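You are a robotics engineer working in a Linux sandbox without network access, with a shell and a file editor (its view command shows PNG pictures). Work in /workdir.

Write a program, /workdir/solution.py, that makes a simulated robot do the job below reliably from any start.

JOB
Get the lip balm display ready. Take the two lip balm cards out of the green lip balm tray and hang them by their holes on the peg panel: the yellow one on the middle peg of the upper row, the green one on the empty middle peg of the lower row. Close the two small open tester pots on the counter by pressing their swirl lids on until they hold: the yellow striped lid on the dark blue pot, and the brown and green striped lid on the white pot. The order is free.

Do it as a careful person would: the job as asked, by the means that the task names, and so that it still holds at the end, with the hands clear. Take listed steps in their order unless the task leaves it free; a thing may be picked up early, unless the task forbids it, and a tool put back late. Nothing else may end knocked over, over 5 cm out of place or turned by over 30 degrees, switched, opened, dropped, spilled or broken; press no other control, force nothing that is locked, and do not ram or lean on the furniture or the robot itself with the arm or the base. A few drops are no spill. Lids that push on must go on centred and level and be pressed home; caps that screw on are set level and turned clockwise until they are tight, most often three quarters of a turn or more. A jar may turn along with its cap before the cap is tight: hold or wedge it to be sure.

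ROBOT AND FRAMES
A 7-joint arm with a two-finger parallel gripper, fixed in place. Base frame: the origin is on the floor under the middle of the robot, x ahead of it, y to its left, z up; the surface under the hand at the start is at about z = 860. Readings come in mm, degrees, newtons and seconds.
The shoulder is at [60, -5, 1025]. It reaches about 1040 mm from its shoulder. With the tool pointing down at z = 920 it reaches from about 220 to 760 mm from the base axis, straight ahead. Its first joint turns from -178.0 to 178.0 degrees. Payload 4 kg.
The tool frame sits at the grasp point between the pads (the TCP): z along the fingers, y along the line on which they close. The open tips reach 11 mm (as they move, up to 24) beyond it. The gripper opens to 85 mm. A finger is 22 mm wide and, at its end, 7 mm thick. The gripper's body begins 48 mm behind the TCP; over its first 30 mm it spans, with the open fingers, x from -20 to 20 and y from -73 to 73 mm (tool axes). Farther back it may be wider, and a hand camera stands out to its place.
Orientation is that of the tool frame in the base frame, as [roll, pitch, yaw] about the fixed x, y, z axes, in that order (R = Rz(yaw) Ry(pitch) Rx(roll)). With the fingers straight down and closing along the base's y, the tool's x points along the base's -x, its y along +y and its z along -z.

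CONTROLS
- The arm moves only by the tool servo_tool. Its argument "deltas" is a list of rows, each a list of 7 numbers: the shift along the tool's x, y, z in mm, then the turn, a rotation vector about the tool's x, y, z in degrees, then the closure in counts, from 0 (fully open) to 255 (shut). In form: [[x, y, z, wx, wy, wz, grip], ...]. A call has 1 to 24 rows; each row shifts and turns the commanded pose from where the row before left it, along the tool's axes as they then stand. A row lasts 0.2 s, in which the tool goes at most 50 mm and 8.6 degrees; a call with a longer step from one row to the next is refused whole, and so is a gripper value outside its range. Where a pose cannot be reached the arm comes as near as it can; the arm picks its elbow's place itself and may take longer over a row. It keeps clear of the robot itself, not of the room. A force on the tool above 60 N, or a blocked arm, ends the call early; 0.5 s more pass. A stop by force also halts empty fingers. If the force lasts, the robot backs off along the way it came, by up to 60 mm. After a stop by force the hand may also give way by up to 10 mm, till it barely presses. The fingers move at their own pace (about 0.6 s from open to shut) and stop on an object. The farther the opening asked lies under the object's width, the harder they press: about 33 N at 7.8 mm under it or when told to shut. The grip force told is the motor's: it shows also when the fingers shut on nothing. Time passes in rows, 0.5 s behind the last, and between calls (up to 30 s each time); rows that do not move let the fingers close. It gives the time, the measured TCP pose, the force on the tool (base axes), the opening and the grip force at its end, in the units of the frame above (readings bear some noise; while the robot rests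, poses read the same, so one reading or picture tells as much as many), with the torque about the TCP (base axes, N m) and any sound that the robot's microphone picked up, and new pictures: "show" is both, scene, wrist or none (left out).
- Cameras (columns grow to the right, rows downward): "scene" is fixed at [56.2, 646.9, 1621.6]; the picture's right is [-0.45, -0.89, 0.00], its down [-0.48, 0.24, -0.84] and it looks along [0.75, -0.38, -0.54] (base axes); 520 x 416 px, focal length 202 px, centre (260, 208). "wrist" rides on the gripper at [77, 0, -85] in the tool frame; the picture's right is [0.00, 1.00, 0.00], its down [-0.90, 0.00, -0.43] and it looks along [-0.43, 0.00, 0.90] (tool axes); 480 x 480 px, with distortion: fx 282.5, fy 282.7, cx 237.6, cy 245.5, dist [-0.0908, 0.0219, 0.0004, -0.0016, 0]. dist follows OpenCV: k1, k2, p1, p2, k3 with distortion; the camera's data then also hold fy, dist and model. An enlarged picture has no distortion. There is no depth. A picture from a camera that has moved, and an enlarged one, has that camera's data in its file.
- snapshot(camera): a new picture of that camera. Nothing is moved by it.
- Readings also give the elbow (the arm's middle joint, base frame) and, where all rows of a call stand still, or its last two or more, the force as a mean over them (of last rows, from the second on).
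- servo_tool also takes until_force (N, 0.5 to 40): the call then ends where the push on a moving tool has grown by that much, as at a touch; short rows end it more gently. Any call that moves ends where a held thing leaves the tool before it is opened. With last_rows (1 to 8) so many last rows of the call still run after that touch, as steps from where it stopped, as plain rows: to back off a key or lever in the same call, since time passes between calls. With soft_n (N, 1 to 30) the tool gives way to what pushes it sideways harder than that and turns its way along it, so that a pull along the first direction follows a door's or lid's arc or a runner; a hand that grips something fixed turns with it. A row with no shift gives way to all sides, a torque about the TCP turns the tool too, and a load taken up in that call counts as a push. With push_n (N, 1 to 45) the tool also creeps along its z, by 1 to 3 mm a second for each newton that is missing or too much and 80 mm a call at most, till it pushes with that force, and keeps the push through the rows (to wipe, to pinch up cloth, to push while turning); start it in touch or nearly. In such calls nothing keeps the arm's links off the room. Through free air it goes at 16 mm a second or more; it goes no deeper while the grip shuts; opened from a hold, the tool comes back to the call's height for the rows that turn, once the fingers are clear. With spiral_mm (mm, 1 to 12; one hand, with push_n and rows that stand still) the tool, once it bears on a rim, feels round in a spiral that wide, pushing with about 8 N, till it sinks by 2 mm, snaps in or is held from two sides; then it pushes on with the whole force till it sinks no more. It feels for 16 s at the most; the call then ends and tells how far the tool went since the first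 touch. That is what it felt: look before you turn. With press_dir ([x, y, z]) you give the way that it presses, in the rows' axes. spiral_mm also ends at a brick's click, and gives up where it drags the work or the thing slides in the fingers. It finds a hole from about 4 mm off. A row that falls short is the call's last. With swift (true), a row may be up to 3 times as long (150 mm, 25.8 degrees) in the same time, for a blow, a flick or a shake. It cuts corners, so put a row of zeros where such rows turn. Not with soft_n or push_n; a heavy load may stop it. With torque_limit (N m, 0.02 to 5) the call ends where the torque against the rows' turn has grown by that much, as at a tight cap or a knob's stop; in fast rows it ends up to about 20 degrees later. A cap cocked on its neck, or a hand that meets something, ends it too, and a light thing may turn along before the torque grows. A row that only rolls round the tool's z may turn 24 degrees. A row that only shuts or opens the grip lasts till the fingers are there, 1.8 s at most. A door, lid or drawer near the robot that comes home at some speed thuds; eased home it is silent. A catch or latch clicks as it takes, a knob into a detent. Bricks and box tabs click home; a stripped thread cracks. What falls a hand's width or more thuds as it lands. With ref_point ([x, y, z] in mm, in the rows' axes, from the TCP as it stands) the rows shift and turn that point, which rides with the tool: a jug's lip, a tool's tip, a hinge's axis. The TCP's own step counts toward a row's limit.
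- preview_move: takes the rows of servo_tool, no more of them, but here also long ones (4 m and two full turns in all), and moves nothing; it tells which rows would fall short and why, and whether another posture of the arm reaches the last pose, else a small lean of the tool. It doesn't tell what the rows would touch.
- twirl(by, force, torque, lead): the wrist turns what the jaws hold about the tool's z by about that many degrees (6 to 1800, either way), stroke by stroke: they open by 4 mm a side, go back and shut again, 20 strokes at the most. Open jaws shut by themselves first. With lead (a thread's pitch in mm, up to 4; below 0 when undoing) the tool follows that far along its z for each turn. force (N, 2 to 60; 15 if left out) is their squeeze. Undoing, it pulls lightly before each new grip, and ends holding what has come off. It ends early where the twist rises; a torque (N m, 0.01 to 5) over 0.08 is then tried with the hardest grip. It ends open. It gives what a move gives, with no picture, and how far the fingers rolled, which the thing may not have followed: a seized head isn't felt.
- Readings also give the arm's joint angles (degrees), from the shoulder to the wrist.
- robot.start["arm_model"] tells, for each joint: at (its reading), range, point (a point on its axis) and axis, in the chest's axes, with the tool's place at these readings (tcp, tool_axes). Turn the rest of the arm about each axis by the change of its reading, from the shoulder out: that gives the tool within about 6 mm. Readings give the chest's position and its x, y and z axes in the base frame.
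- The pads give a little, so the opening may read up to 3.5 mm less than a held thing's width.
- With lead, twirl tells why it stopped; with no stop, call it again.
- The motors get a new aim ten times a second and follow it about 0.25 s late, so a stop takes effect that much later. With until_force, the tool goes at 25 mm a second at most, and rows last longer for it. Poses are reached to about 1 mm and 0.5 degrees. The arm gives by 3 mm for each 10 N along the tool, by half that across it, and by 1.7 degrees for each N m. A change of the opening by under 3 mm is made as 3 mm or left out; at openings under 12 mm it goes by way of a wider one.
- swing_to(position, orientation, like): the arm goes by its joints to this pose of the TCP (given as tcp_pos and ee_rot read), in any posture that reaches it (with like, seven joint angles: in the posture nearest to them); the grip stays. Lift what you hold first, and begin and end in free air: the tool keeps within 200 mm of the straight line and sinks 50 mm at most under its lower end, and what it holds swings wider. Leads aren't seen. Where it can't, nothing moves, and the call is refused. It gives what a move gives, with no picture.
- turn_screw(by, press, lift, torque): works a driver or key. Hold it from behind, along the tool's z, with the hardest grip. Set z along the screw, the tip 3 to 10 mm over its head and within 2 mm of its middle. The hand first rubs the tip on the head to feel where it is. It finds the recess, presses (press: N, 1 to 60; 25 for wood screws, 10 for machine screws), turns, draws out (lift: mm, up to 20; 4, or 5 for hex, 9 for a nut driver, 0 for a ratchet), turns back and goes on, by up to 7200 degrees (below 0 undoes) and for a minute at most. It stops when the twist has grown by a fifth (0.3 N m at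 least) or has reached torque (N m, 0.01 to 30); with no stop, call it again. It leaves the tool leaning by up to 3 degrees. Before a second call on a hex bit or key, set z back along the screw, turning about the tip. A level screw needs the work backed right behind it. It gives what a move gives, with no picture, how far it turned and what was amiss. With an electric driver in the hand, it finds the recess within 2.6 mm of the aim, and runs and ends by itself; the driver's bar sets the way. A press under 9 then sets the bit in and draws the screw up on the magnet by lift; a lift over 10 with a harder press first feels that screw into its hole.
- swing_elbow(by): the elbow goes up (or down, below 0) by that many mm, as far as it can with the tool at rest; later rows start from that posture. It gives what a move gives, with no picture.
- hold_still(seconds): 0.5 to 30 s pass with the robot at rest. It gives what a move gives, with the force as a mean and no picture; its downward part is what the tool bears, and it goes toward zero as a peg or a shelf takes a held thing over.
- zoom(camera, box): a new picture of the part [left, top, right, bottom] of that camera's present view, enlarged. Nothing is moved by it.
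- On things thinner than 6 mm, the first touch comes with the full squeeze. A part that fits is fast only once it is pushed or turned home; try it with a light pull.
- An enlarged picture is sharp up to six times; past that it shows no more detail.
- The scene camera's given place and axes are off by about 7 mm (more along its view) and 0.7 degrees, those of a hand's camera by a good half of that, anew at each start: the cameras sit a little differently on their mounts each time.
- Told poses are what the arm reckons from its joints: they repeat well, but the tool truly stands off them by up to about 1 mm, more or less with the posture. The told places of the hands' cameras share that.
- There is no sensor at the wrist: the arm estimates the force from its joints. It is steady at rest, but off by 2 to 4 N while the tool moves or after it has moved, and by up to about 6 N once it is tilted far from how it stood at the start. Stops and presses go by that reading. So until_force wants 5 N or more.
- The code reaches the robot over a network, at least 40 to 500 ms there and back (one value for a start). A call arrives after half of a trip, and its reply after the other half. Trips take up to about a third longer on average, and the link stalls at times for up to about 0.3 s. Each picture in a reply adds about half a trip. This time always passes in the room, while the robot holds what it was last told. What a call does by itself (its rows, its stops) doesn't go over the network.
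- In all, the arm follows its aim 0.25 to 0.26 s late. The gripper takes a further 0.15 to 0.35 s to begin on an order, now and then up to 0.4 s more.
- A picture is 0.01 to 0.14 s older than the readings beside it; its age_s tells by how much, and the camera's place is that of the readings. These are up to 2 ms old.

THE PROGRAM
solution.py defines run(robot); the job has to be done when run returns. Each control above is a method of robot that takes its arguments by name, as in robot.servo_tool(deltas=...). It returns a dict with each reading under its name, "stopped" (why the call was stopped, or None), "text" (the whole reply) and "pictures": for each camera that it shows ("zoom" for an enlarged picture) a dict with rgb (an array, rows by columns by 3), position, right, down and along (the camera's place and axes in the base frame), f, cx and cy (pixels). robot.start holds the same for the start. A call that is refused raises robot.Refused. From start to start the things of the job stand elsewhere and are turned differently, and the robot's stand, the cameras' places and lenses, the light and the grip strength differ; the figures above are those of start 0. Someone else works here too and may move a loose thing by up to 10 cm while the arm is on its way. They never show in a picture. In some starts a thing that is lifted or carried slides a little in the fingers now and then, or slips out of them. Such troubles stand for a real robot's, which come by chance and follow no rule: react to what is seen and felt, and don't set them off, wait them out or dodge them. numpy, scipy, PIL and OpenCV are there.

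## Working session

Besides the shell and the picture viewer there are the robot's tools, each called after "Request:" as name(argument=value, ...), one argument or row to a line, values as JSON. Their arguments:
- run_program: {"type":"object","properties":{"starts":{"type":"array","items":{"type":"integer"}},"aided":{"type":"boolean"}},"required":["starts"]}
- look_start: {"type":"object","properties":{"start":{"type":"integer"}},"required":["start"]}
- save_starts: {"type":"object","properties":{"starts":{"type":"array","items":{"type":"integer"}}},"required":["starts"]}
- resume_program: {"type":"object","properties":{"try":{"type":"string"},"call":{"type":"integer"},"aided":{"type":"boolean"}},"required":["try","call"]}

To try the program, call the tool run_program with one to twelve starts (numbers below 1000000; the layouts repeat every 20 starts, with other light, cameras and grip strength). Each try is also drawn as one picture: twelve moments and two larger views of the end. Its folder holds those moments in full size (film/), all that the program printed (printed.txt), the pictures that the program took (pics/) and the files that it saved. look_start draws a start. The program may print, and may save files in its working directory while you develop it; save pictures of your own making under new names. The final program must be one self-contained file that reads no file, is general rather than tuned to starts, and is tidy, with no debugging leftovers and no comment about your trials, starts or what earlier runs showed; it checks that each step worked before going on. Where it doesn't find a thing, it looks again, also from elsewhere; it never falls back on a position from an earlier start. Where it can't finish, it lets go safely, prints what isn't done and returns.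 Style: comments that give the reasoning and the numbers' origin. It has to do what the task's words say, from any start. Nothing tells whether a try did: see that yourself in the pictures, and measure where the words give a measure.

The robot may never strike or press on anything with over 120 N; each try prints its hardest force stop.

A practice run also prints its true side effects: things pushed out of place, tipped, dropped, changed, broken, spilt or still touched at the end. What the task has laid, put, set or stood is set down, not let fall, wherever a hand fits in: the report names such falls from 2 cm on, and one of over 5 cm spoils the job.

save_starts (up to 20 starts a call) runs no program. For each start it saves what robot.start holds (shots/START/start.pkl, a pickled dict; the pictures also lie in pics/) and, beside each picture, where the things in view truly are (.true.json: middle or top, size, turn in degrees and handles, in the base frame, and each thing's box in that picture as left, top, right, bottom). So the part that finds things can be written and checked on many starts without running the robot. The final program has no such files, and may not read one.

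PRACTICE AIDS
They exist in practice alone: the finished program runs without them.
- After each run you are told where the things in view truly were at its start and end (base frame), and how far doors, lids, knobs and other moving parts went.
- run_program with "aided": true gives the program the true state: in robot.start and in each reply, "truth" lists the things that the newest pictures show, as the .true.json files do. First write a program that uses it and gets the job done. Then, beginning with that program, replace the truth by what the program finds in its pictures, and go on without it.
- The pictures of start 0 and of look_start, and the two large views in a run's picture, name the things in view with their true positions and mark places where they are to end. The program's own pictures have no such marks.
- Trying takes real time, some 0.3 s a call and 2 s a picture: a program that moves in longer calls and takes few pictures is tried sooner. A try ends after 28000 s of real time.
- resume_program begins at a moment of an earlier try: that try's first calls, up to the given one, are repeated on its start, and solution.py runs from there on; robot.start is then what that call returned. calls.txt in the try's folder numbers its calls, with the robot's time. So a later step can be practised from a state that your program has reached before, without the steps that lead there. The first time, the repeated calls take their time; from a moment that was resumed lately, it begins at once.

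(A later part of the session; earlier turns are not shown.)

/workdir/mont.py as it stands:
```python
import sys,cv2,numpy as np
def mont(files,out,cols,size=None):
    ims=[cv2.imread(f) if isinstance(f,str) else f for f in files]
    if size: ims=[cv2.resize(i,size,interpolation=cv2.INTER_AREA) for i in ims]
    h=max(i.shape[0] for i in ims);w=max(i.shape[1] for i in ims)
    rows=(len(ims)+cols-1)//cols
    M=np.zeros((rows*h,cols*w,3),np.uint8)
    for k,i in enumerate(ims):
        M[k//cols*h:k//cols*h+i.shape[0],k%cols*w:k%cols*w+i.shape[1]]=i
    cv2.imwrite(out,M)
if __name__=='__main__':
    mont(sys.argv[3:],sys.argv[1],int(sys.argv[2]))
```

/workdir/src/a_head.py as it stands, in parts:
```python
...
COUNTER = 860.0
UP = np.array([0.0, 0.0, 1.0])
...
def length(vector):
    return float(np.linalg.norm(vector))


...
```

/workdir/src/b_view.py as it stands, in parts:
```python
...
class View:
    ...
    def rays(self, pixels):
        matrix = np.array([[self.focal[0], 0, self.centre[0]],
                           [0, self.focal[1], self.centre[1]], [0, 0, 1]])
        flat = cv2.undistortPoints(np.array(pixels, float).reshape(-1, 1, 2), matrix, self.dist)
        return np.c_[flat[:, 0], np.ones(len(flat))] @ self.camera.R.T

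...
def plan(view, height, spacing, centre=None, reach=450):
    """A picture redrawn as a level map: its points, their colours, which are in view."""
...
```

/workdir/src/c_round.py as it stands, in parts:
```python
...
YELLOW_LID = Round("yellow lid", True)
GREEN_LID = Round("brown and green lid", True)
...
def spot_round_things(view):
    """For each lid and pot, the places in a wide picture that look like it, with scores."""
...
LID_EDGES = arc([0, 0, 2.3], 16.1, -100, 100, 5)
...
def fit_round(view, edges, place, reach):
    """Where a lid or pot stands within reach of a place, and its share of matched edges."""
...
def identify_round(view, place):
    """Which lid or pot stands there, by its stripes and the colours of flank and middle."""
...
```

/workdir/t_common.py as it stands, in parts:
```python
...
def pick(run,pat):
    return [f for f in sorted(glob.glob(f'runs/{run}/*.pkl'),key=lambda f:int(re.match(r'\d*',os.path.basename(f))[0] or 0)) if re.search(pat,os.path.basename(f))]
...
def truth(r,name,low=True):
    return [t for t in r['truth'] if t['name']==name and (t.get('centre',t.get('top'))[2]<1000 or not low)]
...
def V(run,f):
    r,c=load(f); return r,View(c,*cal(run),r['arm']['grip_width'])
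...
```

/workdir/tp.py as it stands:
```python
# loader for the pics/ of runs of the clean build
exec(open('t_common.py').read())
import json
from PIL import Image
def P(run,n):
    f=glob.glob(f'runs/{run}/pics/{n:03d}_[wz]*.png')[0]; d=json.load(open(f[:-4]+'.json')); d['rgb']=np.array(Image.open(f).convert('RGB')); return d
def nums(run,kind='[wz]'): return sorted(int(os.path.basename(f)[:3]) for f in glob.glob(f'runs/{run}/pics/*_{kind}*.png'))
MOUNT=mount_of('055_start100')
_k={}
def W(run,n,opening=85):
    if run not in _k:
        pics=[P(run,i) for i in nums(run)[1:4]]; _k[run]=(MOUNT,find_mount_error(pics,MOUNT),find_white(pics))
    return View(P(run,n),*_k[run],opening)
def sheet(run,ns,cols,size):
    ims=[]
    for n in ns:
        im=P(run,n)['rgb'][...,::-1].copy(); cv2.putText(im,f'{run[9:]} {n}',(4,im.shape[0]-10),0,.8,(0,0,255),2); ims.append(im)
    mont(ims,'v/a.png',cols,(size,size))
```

```bash
cd /workdir && ls runs | tail -12; for s in 215 212 3 16; do echo == $s; grep -v '^  [0-9]' runs/061_start$s/log.txt | grep -v '^ enter\|^ tap\|^ walls\|^ carry\|^ lid\|^ gripped' | cut -c1-170 | head -50; done; cat t_common.py show.py
```

```text
056_start216
056_start217
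057_start207
057_start215
057_start217
058_start217
059_start215
060_start215
061_start16
061_start212
061_start215
061_start3
== 215
 round yellow lid [310.5 380.2 860. ] 0.93 yellow lid
LIES [ 22. 155.   7.] tilt 0 0 found [0.5 0.2]
 round dark blue pot [288.2 224.8 860. ] 0.83 dark blue pot
DROP carry row 7 of 8
yellow lid: it slipped out of the fingers
 round yellow lid [287.4 224.3 860. ] 0.42 yellow lid
 round yellow lid [310.   -0.5 860. ] 1.0 brown and green lid
 round yellow lid [287.8 224.2 860. ] 0.5 yellow lid
 round yellow lid [309.8  -0.3 860. ] 1.0 brown and green lid
 round yellow lid [287.4 224.1 860. ] 0.47 yellow lid
 round yellow lid [310.   -0.3 860. ] 1.0 brown and green lid
LIES [ 0.  0. 18.] tilt 0 0 found False
yellow lid: the yellow lid was not found
RESULT yellow lid the yellow lid was not found drops 1
 round brown and green lid [309.9  -0.4 860. ] 1.0 brown and green lid
LIES [ -3. -83.   7.] tilt 0 0 found [-0.1 -0.4]
 round white pot [313.2  82.9 860. ] 0.94 white pot
DROP carry row 1 of 8
brown and green lid: it slipped out of the fingers
 round brown and green lid [309.6  32.3 860. ] 1.0 brown and green lid
LIES [ -4. -50.   7.] tilt 0 0 found [ 0.6 -0.7]
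 round white pot [313.1  82.8 860. ] 0.94 white pot
DROP carry row 3 of 4
brown and green lid: it slipped out of the fingers
 round brown and green lid [220.7   5.1 860. ] 0.67 brown and green lid
LIES [ -3. -50.  25.] tilt 0 0 found [-89.3 -27.9]
 round white pot [333.7 107.5 860. ] 0.55 white pot
 round white pot [333.6 107.4 860. ] 0.52 white pot
 round white pot [333.8 107.8 860. ] 0.53 white pot
 round white pot [288.3 224.3 860. ] 0.44 yellow lid
brown and green lid: the white pot was not found
RESULT brown and green lid the white pot was not found drops 2
== 212
 round yellow lid [488.1  50.  860. ] 0.95 yellow lid
LIES [168.  52.   7.] tilt 0 0 found [0.1 1. ]
 round dark blue pot [319.6  -2.8 860. ] 0.83 dark blue pot
DROP carry row 6 of 8
yellow lid: it slipped out of the fingers
 round yellow lid [330.7  -5.1 860. ] 0.47 yellow lid
 round yellow lid [ 218.8 -219.3  860. ] 1.0 brown and green lid
 round yellow lid [330.3  -5.2 860. ] 0.62 yellow lid
LIES [19. -4. 14.] tilt 33 0 found [-7.7  1.8]
 holds 0.4861111111111111 0.6197183098591549 None
yellow lid: the lid did not hold
 round yellow lid [401.   -8.1 860. ] 0.97 yellow lid
LIES [82. -5.  7.] tilt 0 0 found [-0.  -0.1]
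 round dark blue pot [318.3  -2.9 860. ] 0.87 dark blue pot
DROP carry row 3 of 4
yellow lid: it slipped out of the fingers
 round yellow lid [317.   -2.7 860. ] 0.53 yellow lid
 round yellow lid [ 218.8 -219.4  860. ] 1.0 brown and green lid
 round yellow lid [317.   -2.6 860. ] 0.47 yellow lid
 round yellow lid [ 218.9 -219.4  860. ] 0.97 brown and green lid
 round yellow lid [316.7  -2.8 860. ] 0.45 yellow lid
 round yellow lid [ 218.8 -219.2  860. ] 1.0 brown and green lid
LIES [ 0.  0. 18.] tilt 0 0 found False
yellow lid: the yellow lid was not found
RESULT yellow lid the yellow lid was not found drops 2
 round brown and green lid [ 218.8 -219.1  860. ] 1.0 brown and green lid
LIES [ -75. -148.    7.] tilt 0 0 found [-0.2 -0.1]
 round white pot [294.1 -70.9 860. ] 0.87 white pot
DROP carry row 6 of 8
brown and green lid: it slipped out of the fingers
 round brown and green lid [293.5 -79.2 860. ] 0.17 yellow lid
 round brown and green lid [ 436.3 -105.5  860. ] 0.53 None
 round brown and green lid [293.8 -77.6 860. ] 0.35 yellow lid
 round brown and green lid [ 432.5 -109.   860. ] 0.47 None
 round brown and green lid [286.3 -78.4 860. ] 0.55 brown and green lid
 round brown and green lid [312.6   0.7 860. ] 0.83 yellow lid
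 round brown and green lid [293.9 -77.7 860. ] 0.45 yellow lid
 round brown and green lid [ 433.5 -107.2  860. ] 0.53 None
LIES [  0. -18.  14.] tilt 33 0 found False
brown and green lid: the brown and green lid was not found
RESULT brown and green lid the brown and green lid was not found drops 1
== 3
 round yellow lid [360.2 379.1 860. ] 1.0 yellow lid
LIES [56. 41.  7.] tilt 0 0 found [ 0.2 -0.9]
 round dark blue pot [304.2 337.9 860. ] 0.83 dark blue pot
DROP carry row 2 of 4
yellow lid: it slipped out of the fingers
 round yellow lid [316.8 344.5 860. ] 0.5 yellow lid
 round yellow lid [315.9 344.6 860. ] 0.88 yellow lid
LIES [18.  9. 14.] tilt 30 0 found [-6.1 -3.4]
 holds 0.40298507462686567 0.6349206349206349 None
yellow lid: the lid did not hold
 round yellow lid [362.8 389.8 860. ] 1.0 yellow lid
LIES [60. 53.  7.] tilt 0 0 found [-0.2 -1.2]
 round dark blue pot [303.7 336.7 860. ] 0.81 dark blue pot
DROP enter row 0 of 2
yellow lid: it slipped out of the fingers
 round yellow lid [390.9 466.5 860. ] 0.42 None
 round yellow lid [358.9  -0.7 860. ] 1.0 brown and green lid
 round yellow lid [358.9  -0.7 860. ] 0.95 brown and green lid
 round yellow lid [389.4 461.4 860. ] 0.4 None
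 round yellow lid [389.4 461.5 860. ] 0.38 None
 round yellow lid [358.9  -0.4 860. ] 0.97 brown and green lid
LIES [ 94. 168.   5.] tilt 130 180 found False
yellow lid: the yellow lid was not found
RESULT yellow lid the yellow lid was not found drops 2
 round brown and green lid [358.9  -0.8 860. ] 0.95 brown and green lid
LIES [  27. -162.    7.] tilt 0 0 found [-1.1 -0.8]
 round white pot [332.8 161.3 860. ] 0.83 white pot
DROP carry row 6 of 8
brown and green lid: it slipped out of the fingers
 round brown and green lid [300.6 297.6 860. ] 0.62 None
 round brown and green lid [334.3 149.1 860. ] 0.23 brown and green lid
 round brown and green lid [302.  293.4 860. ] 0.7 None
 round brown and green lid [394.5 465.5 860. ] 0.3 None
 round brown and green lid [302.2 293.2 860. ] 0.68 None
 round brown and green lid [300.  297.8 860. ] 0.6 None
 round brown and green lid [333.6 149.5 860. ] 0.33 brown and green lid
 round brown and green lid [587.7 383.5 860. ] 0.28 None
 round brown and green lid [389.5 461.7 860. ] 0.42 None
 round brown and green lid [303.2 292.7 860. ] 0.65 None
 round brown and green lid [334.  149.9 860. ] 0.4 brown and green lid
 round brown and green lid [302.3 293.6 860. ] 0.68 None
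 round brown and green lid [394.6 466.2 860. ] 0.42 None
 round brown and green lid [587.4 383.6 860. ] 0.3 None
 round brown and green lid [389.2 462.1 860. ] 0.35 None
LIES [  5. -17.  14.] tilt 33 0 found False
brown and green lid: the brown and green lid was not found
RESULT brown and green lid the brown and green lid was not found drops 1
== 16
 round yellow lid [359.9 379.6 860. ] 0.95 yellow lid
LIES [-74. 127.   7.] tilt 0 0 found [-0.1 -0.4]
 round dark blue pot [433.6 252.6 860. ] 0.84 dark blue pot
DROP carry row 4 of 6
yellow lid: it slipped out of the fingers
 round yellow lid [359.4  -0.1 860. ] 1.0 brown and green lid
 round yellow lid [359.2  -0.  860. ] 1.0 brown and green lid
 round yellow lid [359.1  -0.2 860. ] 1.0 brown and green lid
LIES [ 25. -27.   5.] tilt 130 0 found False
yellow lid: the yellow lid was not found
RESULT yellow lid the yellow lid was not found drops 1
 round brown and green lid [359.5  -0.1 860. ] 1.0 brown and green lid
LIES [-35. -64.   7.] tilt 0 0 found [-0.5 -0.1]
 round white pot [394.5  63.7 860. ] 0.93 white pot
DROP carry row 4 of 6
brown and green lid: it slipped out of the fingers
 round brown and green lid [389.4  50.7 860. ] 0.23 brown and green lid
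 round brown and green lid [506.7  85.5 860. ] 0.28 None
 round brown and green lid [392.2  55.3 860. ] 0.75 brown and green lid
LIES [ -4. -17.  14.] tilt 34 0 found [1.2 7.3]
 holds 0.45588235294117646 0.31343283582089554 None
brown and green lid: the lid did not hold
 round brown and green lid [335.5 110.3 860. ] 1.0 brown and green lid
LIES [-59.  46.   7.] tilt 0 0 found [-0.5 -0.7]
 round white pot [394.1  64.9 860. ] 0.91 white pot
DROP carry row 5 of 6
brown and green lid: it slipped out of the fingers
 round brown and green lid [393.7  64.6 860. ] 0.75 brown and green lid
LIES [ 0.  0. 18.] tilt 0 0 found [-1.3 -0.4]
 holds 0.9444444444444444 0.4782608695652174 False
brown and green lid: the lid did not hold
 round brown and green lid [333.  113.5 860. ] 1.0 brown and green lid
LIES [-61.  49.   7.] tilt 0 0 found [-1.  -0.5]
 round white pot [394.2  64.8 860. ] 0.9 white pot
DROP enter row 1 of 2
brown and green lid: it slipped out of the fingers
 round brown and green lid [393.   65.4 860. ] 0.68 brown and green lid
LIES [ 0. -1. 18.] tilt 0 0 found [-1.   0.4]
 holds 0.9722222222222222 0.4925373134328358 False
brown and green lid: the lid did not hold
 round brown and green lid [333.4 113.4 860. ] 1.0 brown and green lid
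LIES [-60.  48.   7.] tilt 0 0 found [-0.6 -0.6]
 round white pot [393.4  65.3 860. ] 0.93 white pot
 seated [-0.   0.6  0. ] 0.9
 holds 0.4027777777777778 0.9846153846153847 True
RESULT brown and green lid None drops 3
import glob,pickle,os,re
for f in sorted(glob.glob('src/[a-i]_*.py')): exec(compile(open(f).read(),f,'exec'))
np.set_printoptions(precision=2,suppress=True,linewidth=200)
from mont import mont
def pick(run,pat):
    return [f for f in sorted(glob.glob(f'runs/{run}/*.pkl'),key=lambda f:int(re.match(r'\d*',os.path.basename(f))[0] or 0)) if re.search(pat,os.path.basename(f))]
def load(f):
    r=pickle.load(open(f,'rb')); return r,list(r['pictures'].values())[-1]
RUNS=[os.path.basename(r) for r in sorted(glob.glob('runs/020_*'))]+['015_start%d'%i for i in (1,2,8,18)]
def mount_of(run):
    ms=[]
    for f in pick(run,'cardgrip|lidgrip|cardpre|lidpre|cardhover|lidhover|fingers' if run<'021' else '.'):
        r,c=load(f); ms.append(tool_pose(r['arm']).inverse()*Pose(np.array(c['position']),np.column_stack([c['right'],c['down'],c['along']])))
    return Pose(np.median([m.p for m in ms],0),Rotation.from_matrix([m.R for m in ms]).mean().as_matrix())
def truth(r,name,low=True):
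    return [t for t in r['truth'] if t['name']==name and (t.get('centre',t.get('top'))[2]<1000 or not low)]
def draw(v,*pts,gain=200,size=None):
    im=np.clip(v.rgb*gain,0,255).astype(np.uint8)[:,:,::-1].copy(); k=1
    if size: k=size/im.shape[0]; im=cv2.resize(im,None,fx=k,fy=k,interpolation=cv2.INTER_CUBIC if k>1 else cv2.INTER_AREA)
    for P,col in zip(pts,((0,0,255),(255,0,0),(0,255,255),(255,0,255))):
        P=np.array(P); P=P[:,0] if P.ndim==3 else P
        for u,w in (v.pixels(P)+.5)*k-.5: cv2.circle(im,(int(round(u*4)),int(round(w*4))),5,col,-1,cv2.LINE_AA,2)
    return im
_c={}
def cal(run):
    if run not in _c:
        m=mount_of(run); pics=[load(f)[1] for f in pick(run,'survey|_run')[:3]]
        w=find_white(pics) if 'find_white' in globals() else 200.
        _c[run]=(m,find_mount_error(pics,m),w)
    return _c[run]
def V(run,f):
    r,c=load(f); return r,View(c,*cal(run),r['arm']['grip_width'])
_mount_old=mount_of
def mount_of(run):
    if not pick(run,'__init__'): return _mount_old(run)
    r,c=load(pick(run,'__init__')[0]); return tool_pose(r['arm']).inverse()*Pose(np.array(c['position']),np.column_stack([c['right'],c['down'],c['along']]))
def cal(run):
    if run not in _c:
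        m=mount_of(run); pics=[load(f)[1] for f in pick(run,'survey|_run|__init__')[:3]]
        _c[run]=(m,find_mount_error(pics,m),find_white(pics))
    return _c[run]
import sys
exec(open('t_common.py').read())
# usage: show.py cols size run:regex[:slice] ...
ims=[]
for a in sys.argv[3:]:
    run,pat,*sl=a.split(':',2)
    fs=pick(run,pat)
    if sl: fs=[fs[i] for i in eval(sl[0])] if sl[0][0]=='[' else eval('fs[%s]'%sl[0]); fs=[fs] if isinstance(fs,str) else fs
    for f in fs:
        im=load(f)[1]['rgb'][...,::-1].copy(); cv2.putText(im,run[9:]+' '+os.path.basename(f)[:-4],(4,470),0,.7,(0,0,255),2); ims.append(im)
mont(ims,'v/a.png',int(sys.argv[1]),(int(sys.argv[2]),)*2)
```

```bash
cd /workdir && for s in 215 212 3 16; do echo == $s; grep -n 'locate\|DROP\|LIES\|^ round' runs/061_start$s/log.txt | grep -v servo | cut -c1-110 | head -70 | awk '{printf "%s | ", $0} END {print ""}' | sed 's/[0-9]*: *//g' | cut -c1-1800; done; grep -n "force" runs/061_start16/log.txt | cut -c1-260 | head
```

```text
== 215
14 locate zoom | round yellow lid [310.5 380.2 860. ] 0.93 yellow lid | LIES [ 22. 155.   7.] tilt 0 0 found [0.5 0.2] | 17 locate zoom | round dark blue pot [288.2 224.8 860. ] 0.83 dark blue pot | DROP carry row 7 of 8 | 32 locate zoom | round yellow lid [287.4 224.3 860. ] 0.42 yellow lid | 38 locate zoom | round yellow lid [310.   -0.5 860. ] 1.0 brown and green lid | 51 locate zoom | round yellow lid [287.8 224.2 860. ] 0.5 yellow lid | 54 locate zoom | round yellow lid [309.8  -0.3 860. ] 1.0 brown and green lid | 68 locate zoom | round yellow lid [287.4 224.1 860. ] 0.47 yellow lid | 71 locate zoom | round yellow lid [310.   -0.3 860. ] 1.0 brown and green lid | LIES [ 0.  0. 18.] tilt 0 0 found False | 79 locate zoom | round brown and green lid [309.9  -0.4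 860. ] 1.0 brown and green lid | LIES [ -3. -83.   7.] tilt 0 0 found [-0.1 -0.4] | 82 locate zoom | round white pot [313.2  82.9 860. ] 0.94 white pot | DROP carry row 1 of 8 | 97 locate zoom | round brown and green lid [309.6  32.3 860. ] 1.0 brown and green lid | LIES [ -4. -50.   7.] tilt 0 0 found [ 0.6 -0.7] | 100 locate zoom | round white pot [313.1  82.8 860. ] 0.94 white pot | DROP carry row 3 of 4 | 115 locate zoom | round brown and green lid [220.7   5.1 860. ] 0.67 brown and green lid | LIES [ -3. -50.  25.] tilt 0 0 found [-89.3 -27.9] | 118 locate zoom | round white pot [333.7 107.5 860. ] 0.55 white pot | 130 locate zoom | round white pot [333.6 107.4 860. ] 0.52 white pot | 142 locate zoom | round white pot [333.8 107.8 860. ] 0.53 white pot | 145 locate zoom | round white pot [288.3 224.3 860. ] 0.44 yellow lid | 
== 212
14 locate zoom | round yellow lid [488.1  50.  860. ] 0.95 yellow lid | LIES [168.  52.   7.] tilt 0 0 found [0.1 1. ] | 17 locate zoom | round dark blue pot [319.6  -2.8 860. ] 0.83 dark blue pot | DROP carry row 6 of 8 | 32 locate zoom | round yellow lid [330.7  -5.1 860. ] 0.47 yellow lid | 37 locate zoom | round yellow lid [ 218.8 -219.3  860. ] 1.0 brown and green lid | 49 locate zoom | round yellow lid [330.3  -5.2 860. ] 0.62 yellow lid | LIES [19. -4. 14.] tilt 33 0 found [-7.7  1.8] | 69 locate zoom | round yellow lid [401.   -8.1 860. ] 0.97 yellow lid | LIES [82. -5.  7.] tilt 0 0 found [-0.  -0.1] | 72 locate zoom | round dark blue pot [318.3  -2.9 860. ] 0.87 dark blue pot | DROP carry row 3 of 4 | 87 locate zoom | round yellow lid [317.   -2.7 860. ] 0.53 yellow lid | 90 locate zoom | round yellow lid [ 218.8 -219.4  860. ] 1.0 brown and green lid | 105 locate zoom | round yellow lid [317.   -2.6 860. ] 0.47 yellow lid | 108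 locate zoom | round yellow lid [ 218.9 -219.4  860. ] 0.97 brown and green lid | 124 locate zoom | round yellow lid [316.7  -2.8 860. ] 0.45 yellow lid | 127 locate zoom | round yellow lid [ 218.8 -219.2  860. ] 1.0 brown and green lid | LIES [ 0.  0. 18.] tilt 0 0 found False | 136 locate zoom | round brown and green lid [ 218.8 -219.1  860. ] 1.0 brown and green lid | LIES [ -75. -148.    7.] tilt 0 0 found [-0.2 -0.1] | 139 locate zoom | round white pot [294.1 -70.9 860. ] 0.87 white pot | DROP carry row 6 of 8 | 154 locate zoom | round brown and green lid [293.5 -79.2 860. ] 0.17 yellow lid | 155 locate zoom | round brown and green lid [ 436.3 -105.5  860. ] 0.53 None | 169 locate zoom | round brown and green lid [293.8 -77.6 860. ] 0.35 yellow lid | 170 locate zoom | round brown and green lid [ 432.5 -109.   860. ] 0.47 None | 173
== 3
14 locate zoom | round yellow lid [360.2 379.1 860. ] 1.0 yellow lid | LIES [56. 41.  7.] tilt 0 0 found [ 0.2 -0.9] | 17 locate zoom | round dark blue pot [304.2 337.9 860. ] 0.83 dark blue pot | DROP carry row 2 of 4 | 32 locate zoom | round yellow lid [316.8 344.5 860. ] 0.5 yellow lid | 35 locate zoom | round yellow lid [315.9 344.6 860. ] 0.88 yellow lid | LIES [18.  9. 14.] tilt 30 0 found [-6.1 -3.4] | 55 locate zoom | round yellow lid [362.8 389.8 860. ] 1.0 yellow lid | LIES [60. 53.  7.] tilt 0 0 found [-0.2 -1.2] | 58 locate zoom | round dark blue pot [303.7 336.7 860. ] 0.81 dark blue pot | DROP enter row 0 of 2 | 77 locate zoom | round yellow lid [390.9 466.5 860. ] 0.42 None | 80 locate zoom | round yellow lid [358.9  -0.7 860. ] 1.0 brown and green lid | 92 locate zoom | round yellow lid [358.9  -0.7 860. ] 0.95 brown and green lid | 95 locate zoom | round yellow lid [389.4 461.4 860. ] 0.4 None | 96 locate zoom | round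 yellow lid [389.4 461.5 860. ] 0.38 None | 111 locate zoom | round yellow lid [358.9  -0.4 860. ] 0.97 brown and green lid | LIES [ 94. 168.   5.] tilt 130 180 found False | 119 locate zoom | round brown and green lid [358.9  -0.8 860. ] 0.95 brown and green lid | LIES [  27. -162.    7.] tilt 0 0 found [-1.1 -0.8] | 122 locate zoom | round white pot [332.8 161.3 860. ] 0.83 white pot | DROP carry row 6 of 8 | 137 locate zoom | round brown and green lid [300.6 297.6 860. ] 0.62 None | 138 locate zoom | round brown and green lid [334.3 149.1 860. ] 0.23 brown and green lid | 143 locate zoom | round brown and green lid [302.  293.4 860. ] 0.7 None | 144 locate zoom | round brown and green lid [394.5 465.5 860. ] 0.3 None | 156 locate zoom | round brown and green lid [302.2 293.2 860. ] 0.68 None | 159 locate zoom | round brown and green lid 
== 16
14 locate zoom | round yellow lid [359.9 379.6 860. ] 0.95 yellow lid | LIES [-74. 127.   7.] tilt 0 0 found [-0.1 -0.4] | 17 locate zoom | round dark blue pot [433.6 252.6 860. ] 0.84 dark blue pot | DROP carry row 4 of 6 | 36 locate zoom | round yellow lid [359.4  -0.1 860. ] 1.0 brown and green lid | 48 locate zoom | round yellow lid [359.2  -0.  860. ] 1.0 brown and green lid | 67 locate zoom | round yellow lid [359.1  -0.2 860. ] 1.0 brown and green lid | LIES [ 25. -27.   5.] tilt 130 0 found False | 75 locate zoom | round brown and green lid [359.5  -0.1 860. ] 1.0 brown and green lid | LIES [-35. -64.   7.] tilt 0 0 found [-0.5 -0.1] | 78 locate zoom | round white pot [394.5  63.7 860. ] 0.93 white pot | DROP carry row 4 of 6 | 93 locate zoom | round brown and green lid [389.4  50.7 860. ] 0.23 brown and green lid | 94 locate zoom | round brown and green lid [506.7  85.5 860. ] 0.28 None | 97 locate zoom | round brown and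 green lid [392.2  55.3 860. ] 0.75 brown and green lid | LIES [ -4. -17.  14.] tilt 34 0 found [1.2 7.3] | 117 locate zoom | round brown and green lid [335.5 110.3 860. ] 1.0 brown and green lid | LIES [-59.  46.   7.] tilt 0 0 found [-0.5 -0.7] | 120 locate zoom | round white pot [394.1  64.9 860. ] 0.91 white pot | DROP carry row 5 of 6 | 135 locate zoom | round brown and green lid [393.7  64.6 860. ] 0.75 brown and green lid | LIES [ 0.  0. 18.] tilt 0 0 found [-1.3 -0.4] | 155 locate zoom | round brown and green lid [333.  113.5 860. ] 1.0 brown and green lid | LIES [-61.  49.   7.] tilt 0 0 found [-1.  -0.5] | 158 locate zoom | round white pot [394.2  64.8 860. ] 0.9 white pot | DROP enter row 1 of 2 | 175 locate zoom | round brown and green lid [393.   65.4 860. ] 0.68 brown and green lid | LIES [ 0. -1. 18.] tilt 0 0 found [-1.   0.4] | 
142:  106 set_down servo t198.8 p[332.8, 113.8, 895.3] r[180.0, 0.0, 22.7] F[0.8, -0.3, -0.1] w32.3 g26.2 q[31, 11, 10, 126, -3, 42, 4] stopped in row 6: the force on the tool changed by as much as was aske  
194:  144 set_down servo t259.2 p[332.8, 112.8, 887.0] r[180.0, 0.0, 22.7] F[1.5, 0.1, 3.9] w31.7 g25.6 q[30, 12, 9, 127, -3, 41, 4] stopped in row 7: the force on the tool passed its limit at 60 N (the   
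249:  184 set_down servo t322.0 p[332.6, 113.5, 885.8] r[-179.9, 0.0, 22.5] F[-0.2, 0.1, 0.1] w32.3 g25.5 q[22, 13, -1, 127, 0, 40, 0] stopped in row 7: the force on the tool changed by as much as was aske  
284:  210 enter servo t361.2 p[393.4, 65.8, 898.1] r[-179.9, 0.0, -3.9] F[1.2, 0.0, 0.7] w31.4 g25.9 q[15, 16, 6, 119, -2, 45, -12] stopped in row 6: the force on the tool changed by as much as was aske  
294:  218 press servo t371.5 p[393.5, 66.0, 921.1] r[-179.9, 0.0, -3.9] F[0.9, 0.3, 1.2] w0.0 g21.5 q[16, 14, 6, 117, -2, 50, -13] stopped in row 5: the force on the tool changed by as much as was aske  
305:  228 set_down servo t385.1 p[393.9, 65.6, 896.3] r[-179.9, 0.0, -3.9] F[0.1, 0.2, 0.8] w31.4 g25.4 q[15, 16, 5, 119, -2, 45, -12] stopped in row 4: the force on the tool changed by as much as was aske  
```

```bash
cd /workdir && python show.py 4 360 061_start215:^032\|^115\|^118 061_start212:^032\|^087\|^154 061_start3:^032\|^138\|^077 061_start16:^093\|^097\|^135; sed -n 165,197p runs/061_start16/log.txt | cut -c1-250
```

```text
  124 pick servo t228.7 p[335.0, 110.4, 886.2] r[179.8, -0.2, 21.7] F[1.7, 0.4, 0.8] w51.5 g0.0 q[29, 12, 8, 127, -3, 40, 3]   
  125 pick zoom
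 lid [335.2 110.2 860. ] 0.9
  126 take servo t230.9 p[335.2, 110.5, 886.8] r[179.8, -0.3, 21.7] F[0.4, -1.5, 1.7] w32.3 g25.5 q[29, 12, 8, 127, -3, 40, 3]   
  127 pick zoom
 gripped [335.5 110.7 860. ] 0.94
  128 pick servo t232.4 p[335.1, 110.6, 904.9] r[179.8, -0.3, 21.7] F[-0.3, -0.7, 0.0] w32.3 g25.6 q[29, 10, 9, 126, -2, 44, 2]   
 carry 0
DROP carry row 5 of 6
  129 carry servo t235.1 p[394.2, 65.6, 904.2] r[180.0, 0.0, -4.1] F[-0.2, 0.0, 0.0] w45.2 g0.1 q[24, 16, 16, 118, -6, 47, -9]   
brown and green lid: it slipped out of the fingers
  130 withdraw servo t236.4 p[394.2, 65.6, 904.2] r[180.0, 0.0, -4.1] F[-0.2, 0.0, 0.0] w55.1 g0.0 q[24, 16, 16, 118, -6, 47, -9]   
  131 withdraw servo t237.7 p[394.0, 65.2, 964.5] r[180.0, -0.1, -4.1] F[0.6, 0.4, -0.9] w55.1 g0.0 q[24, 10, 16, 112, -3, 58, -11]   
  132 withdraw swing t238.7 p[393.9, 65.1, 964.2] r[180.0, 0.0, -4.1] F[0.7, 0.3, -0.8] w55.1 g0.1 q[24, 10, 16, 112, -3, 58, -11]   
  133 look_at servo t243.8 p[388.5, 64.7, 1000.0] r[179.9, -18.7, 11.1] F[0.1, -0.8, -0.2] w55.1 g0.2 q[26, -6, 13, 124, 3, 43, -3]   
  134 look_at snapshot
  135 locate zoom
 round brown and green lid [393.7  64.6 860. ] 0.75 brown and green lid
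LIES [ 0.  0. 18.] tilt 0 0 found [-1.3 -0.4]
  136 hover_over_pot servo t246.8 p[388.7, 64.7, 1000.0] r[179.9, -18.7, 11.1] F[0.3, -0.1, 0.2] w52.1 g0.0 q[26, -6, 13, 124, 3, 43, -3]   
  137 hover_over_pot servo t248.7 p[393.6, 64.7, 934.8] r[179.9, 0.2, 11.0] F[0.0, -0.1, -0.5] w52.1 g0.0 q[23, 12, 15, 115, -4, 53, 5]   
  138 holds servo t251.1 p[393.7, 64.8, 895.3] r[179.9, 0.0, 11.0] F[0.6, 0.8, 0.1] w52.1 g0.0 q[22, 16, 14, 119, -6, 45, 6]   
  139 take servo t252.9 p[393.7, 64.8, 895.8] r[179.9, 0.0, 11.0] F[0.5, 0.5, 0.6] w33.3 g26.1 q[22, 16, 14, 119, -6, 45, 6]   
  140 holds servo t254.0 p[393.0, 64.7, 908.1] r[179.9, 0.0, 11.1] F[1.4, -0.3, 0.0] w33.3 g26.3 q[23, 15, 14, 118, -5, 47, 6]   
  141 holds zoom
 holds 0.9444444444444444 0.4782608695652174 False
  142 put_aside servo t255.3 p[394.1, 65.1, 914.1] r[179.9, 0.0, 11.1] F[1.3, -0.7, -0.4] w33.3 g25.8 q[23, 14, 14, 118, -5, 48, 5]   
 carry 0
  143 carry servo t256.9 p[332.5, 113.9, 910.7] r[179.9, 0.1, 22.7] F[0.8, -0.2, 0.0] w33.3 g25.8 q[30, 10, 9, 125, -2, 46, 3]   
  144 set_down servo t259.2 p[332.8, 112.8, 887.0] r[180.0, 0.0, 22.7] F[1.5, 0.1, 3.9] w31.7 g25.6 q[30, 12, 9, 127, -3, 41, 4] stopped in row 7: the force on the tool passed its limit at 60 N (the   
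  145 set_down servo t260.5 p[332.7, 112.8, 887.3] r[179.9, 0.1, 22.7] F[0.9, 0.8, 0.2] w31.7 g25.9 q[30, 12, 9, 127, -3, 41, 4]   
  146 set_down servo t262.2 p[332.9, 112.8, 887.5] r[179.9, 0.0, 22.7] F[2.0, 0.5, -1.2] w32.3 g0.0 q[30, 12, 9, 127, -3, 41, 4]   
  147 set_down servo t263.6 p[332.9, 112.8, 887.5] r[179.9, 0.0, 22.7] F[1.8, 0.2, -1.2] w35.6 g0.0 q[30, 12, 9, 127, -3, 41, 4]   
```

View /workdir/v/a.png

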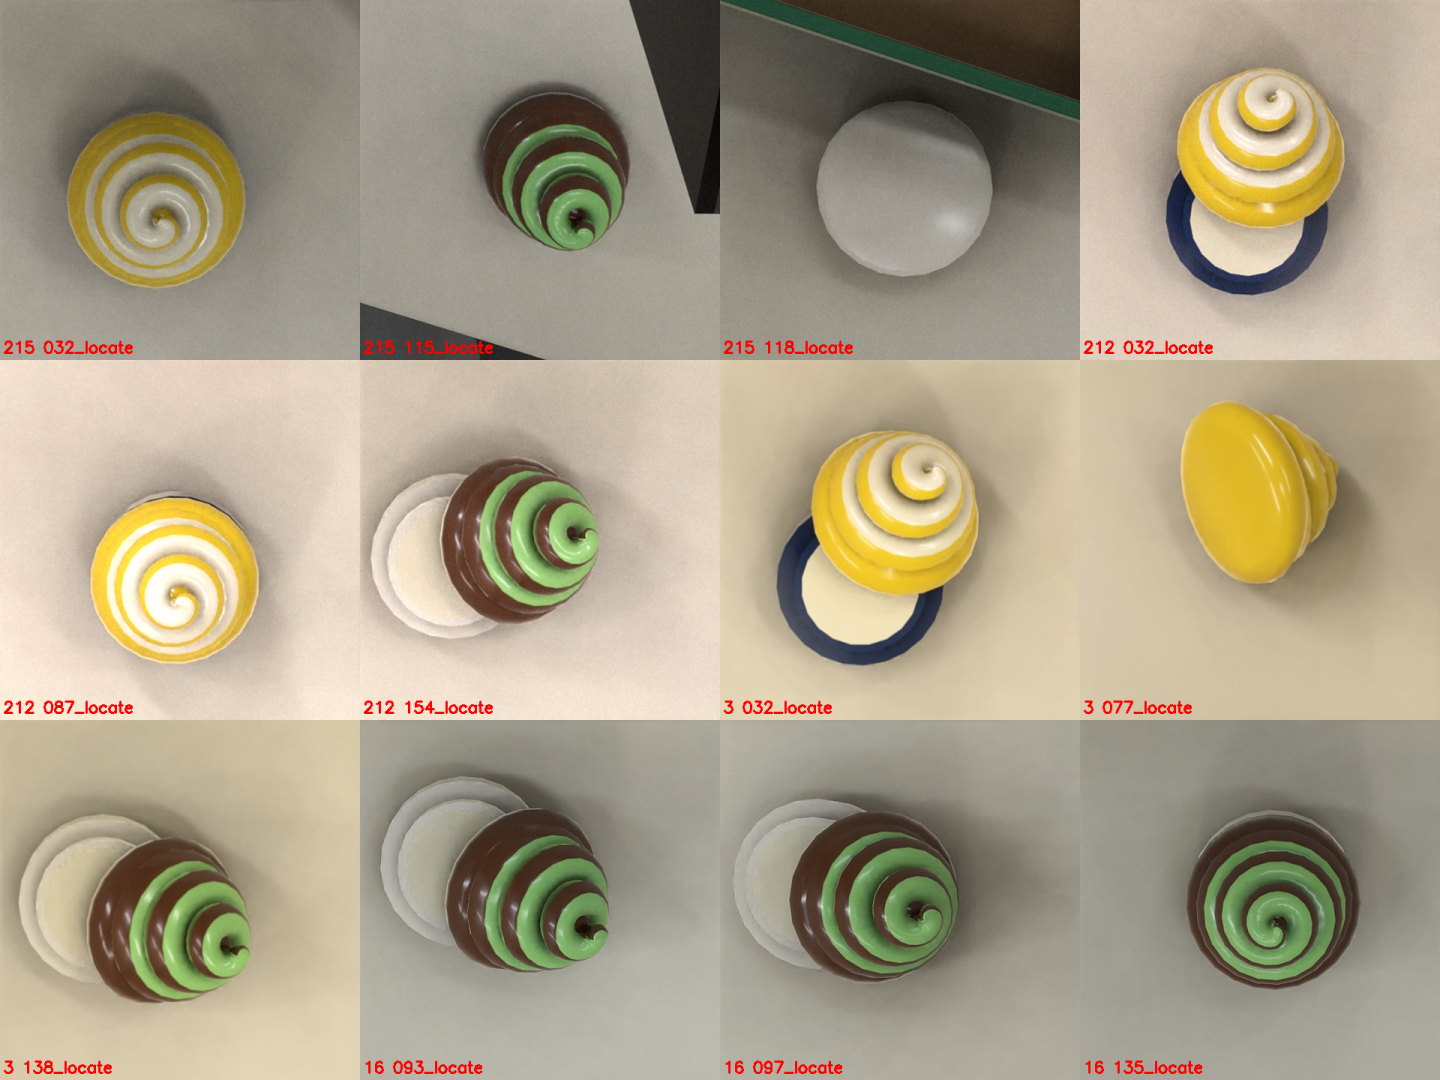

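```bash
cd /workdir && cat u2.py | head -40; cat > u8.py <<'E'
exec(open('t_common.py').read())
for run,pot_xy,kind,ns in (('061_start215',(288.2,224.8),YELLOW_LID,(32,51,68)),('061_start212',(319.6,-2.8),YELLOW_LID,(32,49,87,105,124)),('061_start212',(294.1,-70.9),GREEN_LID,(154,169,173,188)),
   ('061_start3',(304.2,337.9),YELLOW_LID,(32,35)),('061_start3',(332.8,161.3),GREEN_LID,(138,159,178)),('061_start16',(394.5,63.7),GREEN_LID,(93,97,135,175))):
  pot=np.r_[pot_xy,860]
  fs=pick(run,'.')
  for i,f in enumerate(fs):
    n=int(os.path.basename(f)[:3])
    if 'locate' not in f or n<20: continue
    r,v=V(run,f); wide=V(run,[g for g in fs[:i] if 'look_at' in g][-1])[1]
    ray=v.rays([[240,240]])[0]; c=v.camera.p+ray*(860-v.camera.p[2])/ray[2]
    sp=[(s,p) for s,p in spot_round_things(wide)[kind] if length(p-c)<6]
    if not sp or length(c-pot)>40: continue
    t=truth(r,('lemon' if kind is YELLOW_LID else 'mint')+' swirl lid')
    if not t or length(np.array(t[0]['centre'])[:2]-pot[:2])>31: continue
    s,p=sp[0]; out=''
    for h in (0,10.4):
        q,sup=fit_round(v,LID_EDGES,p+h*UP,12); out+=f' | h{h} {(q-pot)[:2].round(1)} {sup:.2f} {getattr(identify_round(v,q),"name","-")[:3]}'
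    print(run[9:],n,kind.name[:3],'true',(t[0]['centre']-pot)[:2].round(0),t[0]['tilt'],'spot',(p-pot)[:2].round(0),round(s,2),getattr(identify_round(v,p+10*UP),"name","-")[:3],out)
E
python u8.py
```

```text
exec(open('tp.py').read())
# collect zooms that follow a wide look (locate), fit both outlines at the picture's middle
data=[]
def mid(v):
    r=v.rays([[240,240]])[0]; return v.camera.p+r*(860-v.camera.p[2])/r[2]
for run in sorted(os.path.basename(r) for r in glob.glob('runs/*')):
    if run<'027': continue
    if pick(run,'__init__'):
        vs=[(os.path.basename(f),V(run,f)[1]) for f in pick(run,'locate')]
    elif os.path.isdir(f'runs/{run}/pics') and not glob.glob(f'runs/{run}/*.pkl'):
        ws=nums(run,'w'); vs=[(n,W(run,n,np.inf)) for n in nums(run,'z') if n-1 in ws and P(run,n)['position'][2]>1050]
    else: continue
    for n,v in vs:
        v.opening=np.inf; c=mid(v)
        fits=[fit_round(v,e,c,12) for e in (LID_EDGES,POT_EDGES)]
        data.append((run,n,v,fits))
pickle.dump([(a,b,v.__dict__,f) for a,b,v,f in data],open('v/rounds.pk','wb')) if 0 else None
import copyreg
out=[]
for a,b,v,f in data:
    d=dict(v.__dict__); d['tool']=tuple(d['tool']); d['camera']=tuple(d['camera']); d['rgb']=d['rgb'].astype(np.float16); out.append((a,b,d,f))
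pickle.dump(out,open('v/rounds.pk','wb')); print(len(out))
215 32 yel true [-0.  0.] 0 spot [7. 0.] 0.14 -  | h0 [-0.7 -1. ] 0.50 yel | h10.4 [ 0.2 -0.4] 0.85 yel
215 51 yel true [-0.  0.] 0 spot [5. 2.] 0.15 -  | h0 [-0.3 -1.1] 0.50 yel | h10.4 [ 0.4 -0.3] 0.80 yel
215 68 yel true [-0.  0.] 0 spot [4. 1.] 0.14 -  | h0 [-0.6 -1.3] 0.45 yel | h10.4 [ 0.1 -0.4] 0.85 yel
212 32 yel true [18. -4.] 33 spot [ 5. -3.] 0.04 -  | h0 [11.  -1.9] 0.42 yel | h10.4 [11.5 -1.8] 0.70 yel
212 49 yel true [18. -4.] 33 spot [ 6. -7.] 0.11 -  | h0 [10.7 -2. ] 0.65 yel | h10.4 [11.9 -1.9] 0.72 -
212 87 yel true [-2. -0.] 0 spot [ 4. -1.] 0.11 -  | h0 [-2.5  0.4] 0.53 yel | h10.4 [-1.5  0.5] 0.93 yel
212 124 yel true [-2. -0.] 0 spot [ 5. -0.] 0.1 -  | h0 [-2.9  0.4] 0.45 yel | h10.4 [-1.5  0.4] 0.95 yel
212 154 bro true [  1. -13.] 33 spot [ -2. -13.] 0.11 bro  | h0 [-0.6 -7.8] 0.28 yel | h10.4 [ 0.1 -7.3] 0.62 yel
212 169 bro true [  1. -13.] 33 spot [ 8. -8.] 0.05 bro  | h0 [-0.1 -6.4] 0.33 yel | h10.4 [ 1.5 -6.8] 0.55 yel
212 188 bro true [  1. -13.] 33 spot [ 8. -8.] 0.05 bro  | h0 [-0.1 -6.5] 0.33 yel | h10.4 [ 1.3 -6.5] 0.60 yel
3 32 yel true [18. 10.] 30 spot [11. -0.] 0.14 -  | h0 [13.1  6.3] 0.53 yel | h10.4 [12.8  6.9] 0.57 yel
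3 35 yel true [18. 10.] 30 spot [8. 2.] 0.14 -  | h0 [12.1  6.5] 0.88 yel | h10.4 [14.4  8.2] 0.70 yel
3 138 bro true [  4. -14.] 33 spot [  5. -14.] 0.11 bro  | h0 [  1.8 -12.6] 0.30 bro | h10.4 [  3.  -11.9] 0.35 bro
3 160 bro true [  4. -14.] 33 spot [  1. -15.] 0.11 bro  | h0 [  1.1 -12.2] 0.33 bro | h10.4 [  1.4 -10.2] 0.35 bro
3 177 bro true [  4. -14.] 33 spot [  1. -15.] 0.11 bro  | h0 [  1.4 -11.8] 0.40 bro | h10.4 [ 1.7 -9.8] 0.50 bro
16 93 bro true [ -4. -16.] 34 spot [ -6. -16.] 0.11 bro  | h0 [ -5.1 -13.3] 0.23 bro | h10.4 [ -3.3 -13.3] 0.33 bro
16 97 bro true [ -4. -16.] 34 spot [ -4. -14.] 0.15 bro  | h0 [-2.5 -8.7] 0.78 bro | h10.4 [-2.6 -7.6] 0.40 -
16 135 bro true [0. 1.] 0 spot [-2.  2.] 0.18 bro  | h0 [-0.9  0.6] 0.75 bro | h10.4 [0.1 0.7] 0.80 bro
16 175 bro true [-0.  1.] 0 spot [-4. -0.] 0.18 bro  | h0 [-1.6  1.4] 0.68 bro | h10.4 [-0.5  1.3] 0.93 bro
```

```bash
cd /workdir && cat > u9.py <<'E'
exec(open('t_common.py').read())
def find_swirl(view, place):
    points, rgb, _ = plan(view, COUNTER + 16, 1.0, place, 45)
    warm = rgb[..., 2] < 0.75 * rgb[..., :2].max(-1)
    warm = ndimage.binary_fill_holes(ndimage.binary_closing(warm, iterations=2))
    depth = ndimage.distance_transform_edt(np.pad(warm,1))[1:-1,1:-1]
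    near = np.linalg.norm((points - place)[..., :2], axis=-1) < 31
    depth*=near
    return points[depth >= depth.max()-1.5].mean(0), depth.max(), warm
ims=[]
for run,pot_xy,kind in (('061_start215',(288.2,224.8),YELLOW_LID),('061_start212',(319.6,-2.8),YELLOW_LID),('061_start212',(294.1,-70.9),GREEN_LID),
   ('061_start3',(304.2,337.9),YELLOW_LID),('061_start3',(332.8,161.3),GREEN_LID),('061_start16',(394.5,63.7),GREEN_LID),('061_start16',(433.6,252.6),YELLOW_LID)):
  pot=np.r_[pot_xy,860]
  for f in pick(run,'look_at'):
    r,v=V(run,f)
    if length((v.camera.p-pot)[:2])>75 or v.camera.p[2]>1140: continue
    t=truth(r,('lemon' if kind is YELLOW_LID else 'mint')+' swirl lid')
    m,d,w=find_swirl(v,pot)
    print(run[9:],os.path.basename(f)[:3],kind.name[:3],'true',t and ((t[0]['centre']-pot)[:2].round(0),t[0]['tilt']),'blob',(m-pot)[:2].round(1),round(d,1))
E
python u9.py
```

```text
215 016 yel true (array([ 22., 155.]), 0) blob [-0.  0.] 0.0
215 031 yel true (array([-0.,  0.]), 0) blob [0.6 0.4] 16.0
215 050 yel true (array([-0.,  0.]), 0) blob [0.7 0.5] 16.0
215 067 yel true (array([-0.,  0.]), 0) blob [0.6 0.4] 16.0
215 144 yel true [] blob [0.6 0.4] 16.0
212 016 yel true (array([168.,  52.]), 0) blob [0. 0.] 0.0
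212 031 yel true (array([18., -4.]), 33) blob [ 6.4 -1.4] 7.1
212 048 yel true (array([18., -4.]), 33) blob [ 6.3 -0.7] 7.1
212 071 yel true (array([81., -5.]), 0) blob [0. 0.] 0.0
212 086 yel true (array([-2., -0.]), 0) blob [-0.5  0.7] 15.8
212 104 yel true (array([-2., -0.]), 0) blob [ 9.6 -3.1] 4.1
212 123 yel true (array([-2., -0.]), 0) blob [10.1 -1.8] 4.5
212 138 bro true (array([ -75., -148.]), 0) blob [ 0. -0.] 0.0
212 153 bro true (array([  1., -13.]), 33) blob [ 2.4 -7.6] 13.3
212 168 bro true (array([  1., -13.]), 33) blob [ 2.7 -7.6] 13.5
212 187 bro true (array([  1., -13.]), 33) blob [ 2.  -7.1] 13.6
3 016 yel true (array([56., 42.]), 0) blob [ 0. -0.] 0.0
3 031 yel true (array([18., 10.]), 30) blob [7.8 5.3] 7.6
3 057 yel true (array([59., 53.]), 0) blob [ 0. -0.] 0.0
3 074 yel true (array([ 93., 125.]), 130) blob [ 0. -0.] 0.0
3 142 yel true (array([ 93., 125.]), 130) blob [ 0. -0.] 0.0
3 155 yel true (array([ 93., 125.]), 130) blob [ 0. -0.] 0.0
3 180 yel true (array([ 93., 125.]), 130) blob [ 0. -0.] 0.0
3 121 bro true (array([  27., -161.]), 0) blob [-0.  0.] 0.0
3 136 bro true (array([  4., -14.]), 33) blob [ 3.1 -9.7] 13.3
3 158 bro true (array([  4., -14.]), 33) blob [ 2.7 -9.8] 13.3
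3 175 bro true (array([  4., -14.]), 33) blob [ 2.6 -9.8] 13.3
16 035 bro true (array([-34., -64.]), 0) blob [0. 0.] 0.0
16 047 bro true (array([-34., -64.]), 0) blob [0. 0.] 0.0
16 066 bro true (array([-34., -64.]), 0) blob [0. 0.] 0.0
16 074 bro true (array([-34., -64.]), 0) blob [0. 0.] 0.0
16 077 bro true (array([-34., -64.]), 0) blob [0. 0.] 0.0
16 092 bro true (array([ -4., -16.]), 34) blob [ -1.9 -11.2] 13.9
16 096 bro true (array([ -4., -16.]), 34) blob [ -2.2 -11.5] 14.4
16 116 bro true (array([-58.,  47.]), 0) blob [0. 0.] 0.0
16 119 bro true (array([-58.,  47.]), 0) blob [0. 0.] 0.0
16 134 bro true (array([0., 1.]), 0) blob [0.4 1.4] 14.9
16 154 bro true (array([-60.,  50.]), 0) blob [0. 0.] 0.0
16 157 bro true (array([-60.,  50.]), 0) blob [0. 0.] 0.0
16 174 bro true (array([-0.,  1.]), 0) blob [-0.3  1.5] 14.9
16 194 bro true (array([-60.,  50.]), 0) blob [0. 0.] 0.0
16 197 bro true (array([-60.,  50.]), 0) blob [0. 0.] 0.0
16 016 yel true (array([-74., 127.]), 0) blob [0. 0.] 0.0
16 031 yel true (array([ 12., -16.]), 130) blob [  9.5 -11.1] 14.1
16 053 yel true (array([ 12., -16.]), 130) blob [  9.7 -11.3] 14.0
16 064 yel true (array([ 12., -16.]), 130) blob [  9.5 -11.2] 14.0
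```

```bash
cd /workdir && python - <<'E'
import re
p='src/c_round.py'; s=open(p).read()
s+='''

def find_swirl(view, place):
    """The middle of a lid that covers part of the pot at this place, or None.

    Yellow, brown and green hold at most 0.65 times as much blue as red or green,
    the balm 0.85 times, and both pots more.
    """
    points, rgb, _ = plan(view, COUNTER + 16, 1.0, place, 36)
    distance = np.linalg.norm((points - place)[..., :2], axis=-1)
    swirl = (rgb[..., 2] < 0.75 * rgb[..., :2].max(-1)) & (distance < 36)
    return points[swirl].mean(0) - 16 * UP if swirl[distance < 14].mean() > 0.1 else None
'''
open(p,'w').write(s)
s=open('u9.py').read()
s=re.sub(r'def find_swirl.*?ims=\[\]\n','',s,flags=re.S).replace('m,d,w=find_swirl(v,pot)','m=find_swirl(v,pot)\n    if m is None and not (t and length((t[0]["centre"]-pot)[:2])<35): print(".",end=""); continue').replace("(m-pot)[:2].round(1),round(d,1)","m is not None and (m-pot)[:2].round(1)")
open('u9.py','w').write(s)
E
python u9.py
```

```text
.215 031 yel true (array([-0.,  0.]), 0) blob [1.6 2.1]
215 050 yel true (array([-0.,  0.]), 0) blob [1.6 2.5]
215 067 yel true (array([-0.,  0.]), 0) blob [1.6 2.1]
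215 144 yel true [] blob [1.5 2.1]
.212 031 yel true (array([18., -4.]), 33) blob [ 8.1 -1.1]
212 048 yel true (array([18., -4.]), 33) blob [ 9.  -0.5]
.212 086 yel true (array([-2., -0.]), 0) blob [ 2.2 -0.1]
212 104 yel true (array([-2., -0.]), 0) blob [ 3.6 -1. ]
212 123 yel true (array([-2., -0.]), 0) blob [ 3.7 -0.8]
.212 153 bro true (array([  1., -13.]), 33) blob [ 2.2 -8.1]
212 168 bro true (array([  1., -13.]), 33) blob [ 2.7 -8. ]
212 187 bro true (array([  1., -13.]), 33) blob [ 2.  -7.8]
.3 031 yel true (array([18., 10.]), 30) blob [9.9 7.4]
......3 136 bro true (array([  4., -14.]), 33) blob [ 3.5 -9.8]
3 158 bro true (array([  4., -14.]), 33) blob [  3.3 -10. ]
3 175 bro true (array([  4., -14.]), 33) blob [ 3.3 -9.9]
.....16 092 bro true (array([ -4., -16.]), 34) blob [ -2.2 -11.7]
16 096 bro true (array([ -4., -16.]), 34) blob [ -2.1 -11.8]
..16 134 bro true (array([0., 1.]), 0) blob [0.5 1.1]
..16 174 bro true (array([-0.,  1.]), 0) blob [-0.2  1.6]
...16 031 yel true (array([ 12., -16.]), 130) blob [  9.5 -10.9]
16 053 yel true (array([ 12., -16.]), 130) blob [  9.8 -11.2]
16 064 yel true (array([ 12., -16.]), 130) blob [  9.6 -11.2]
```

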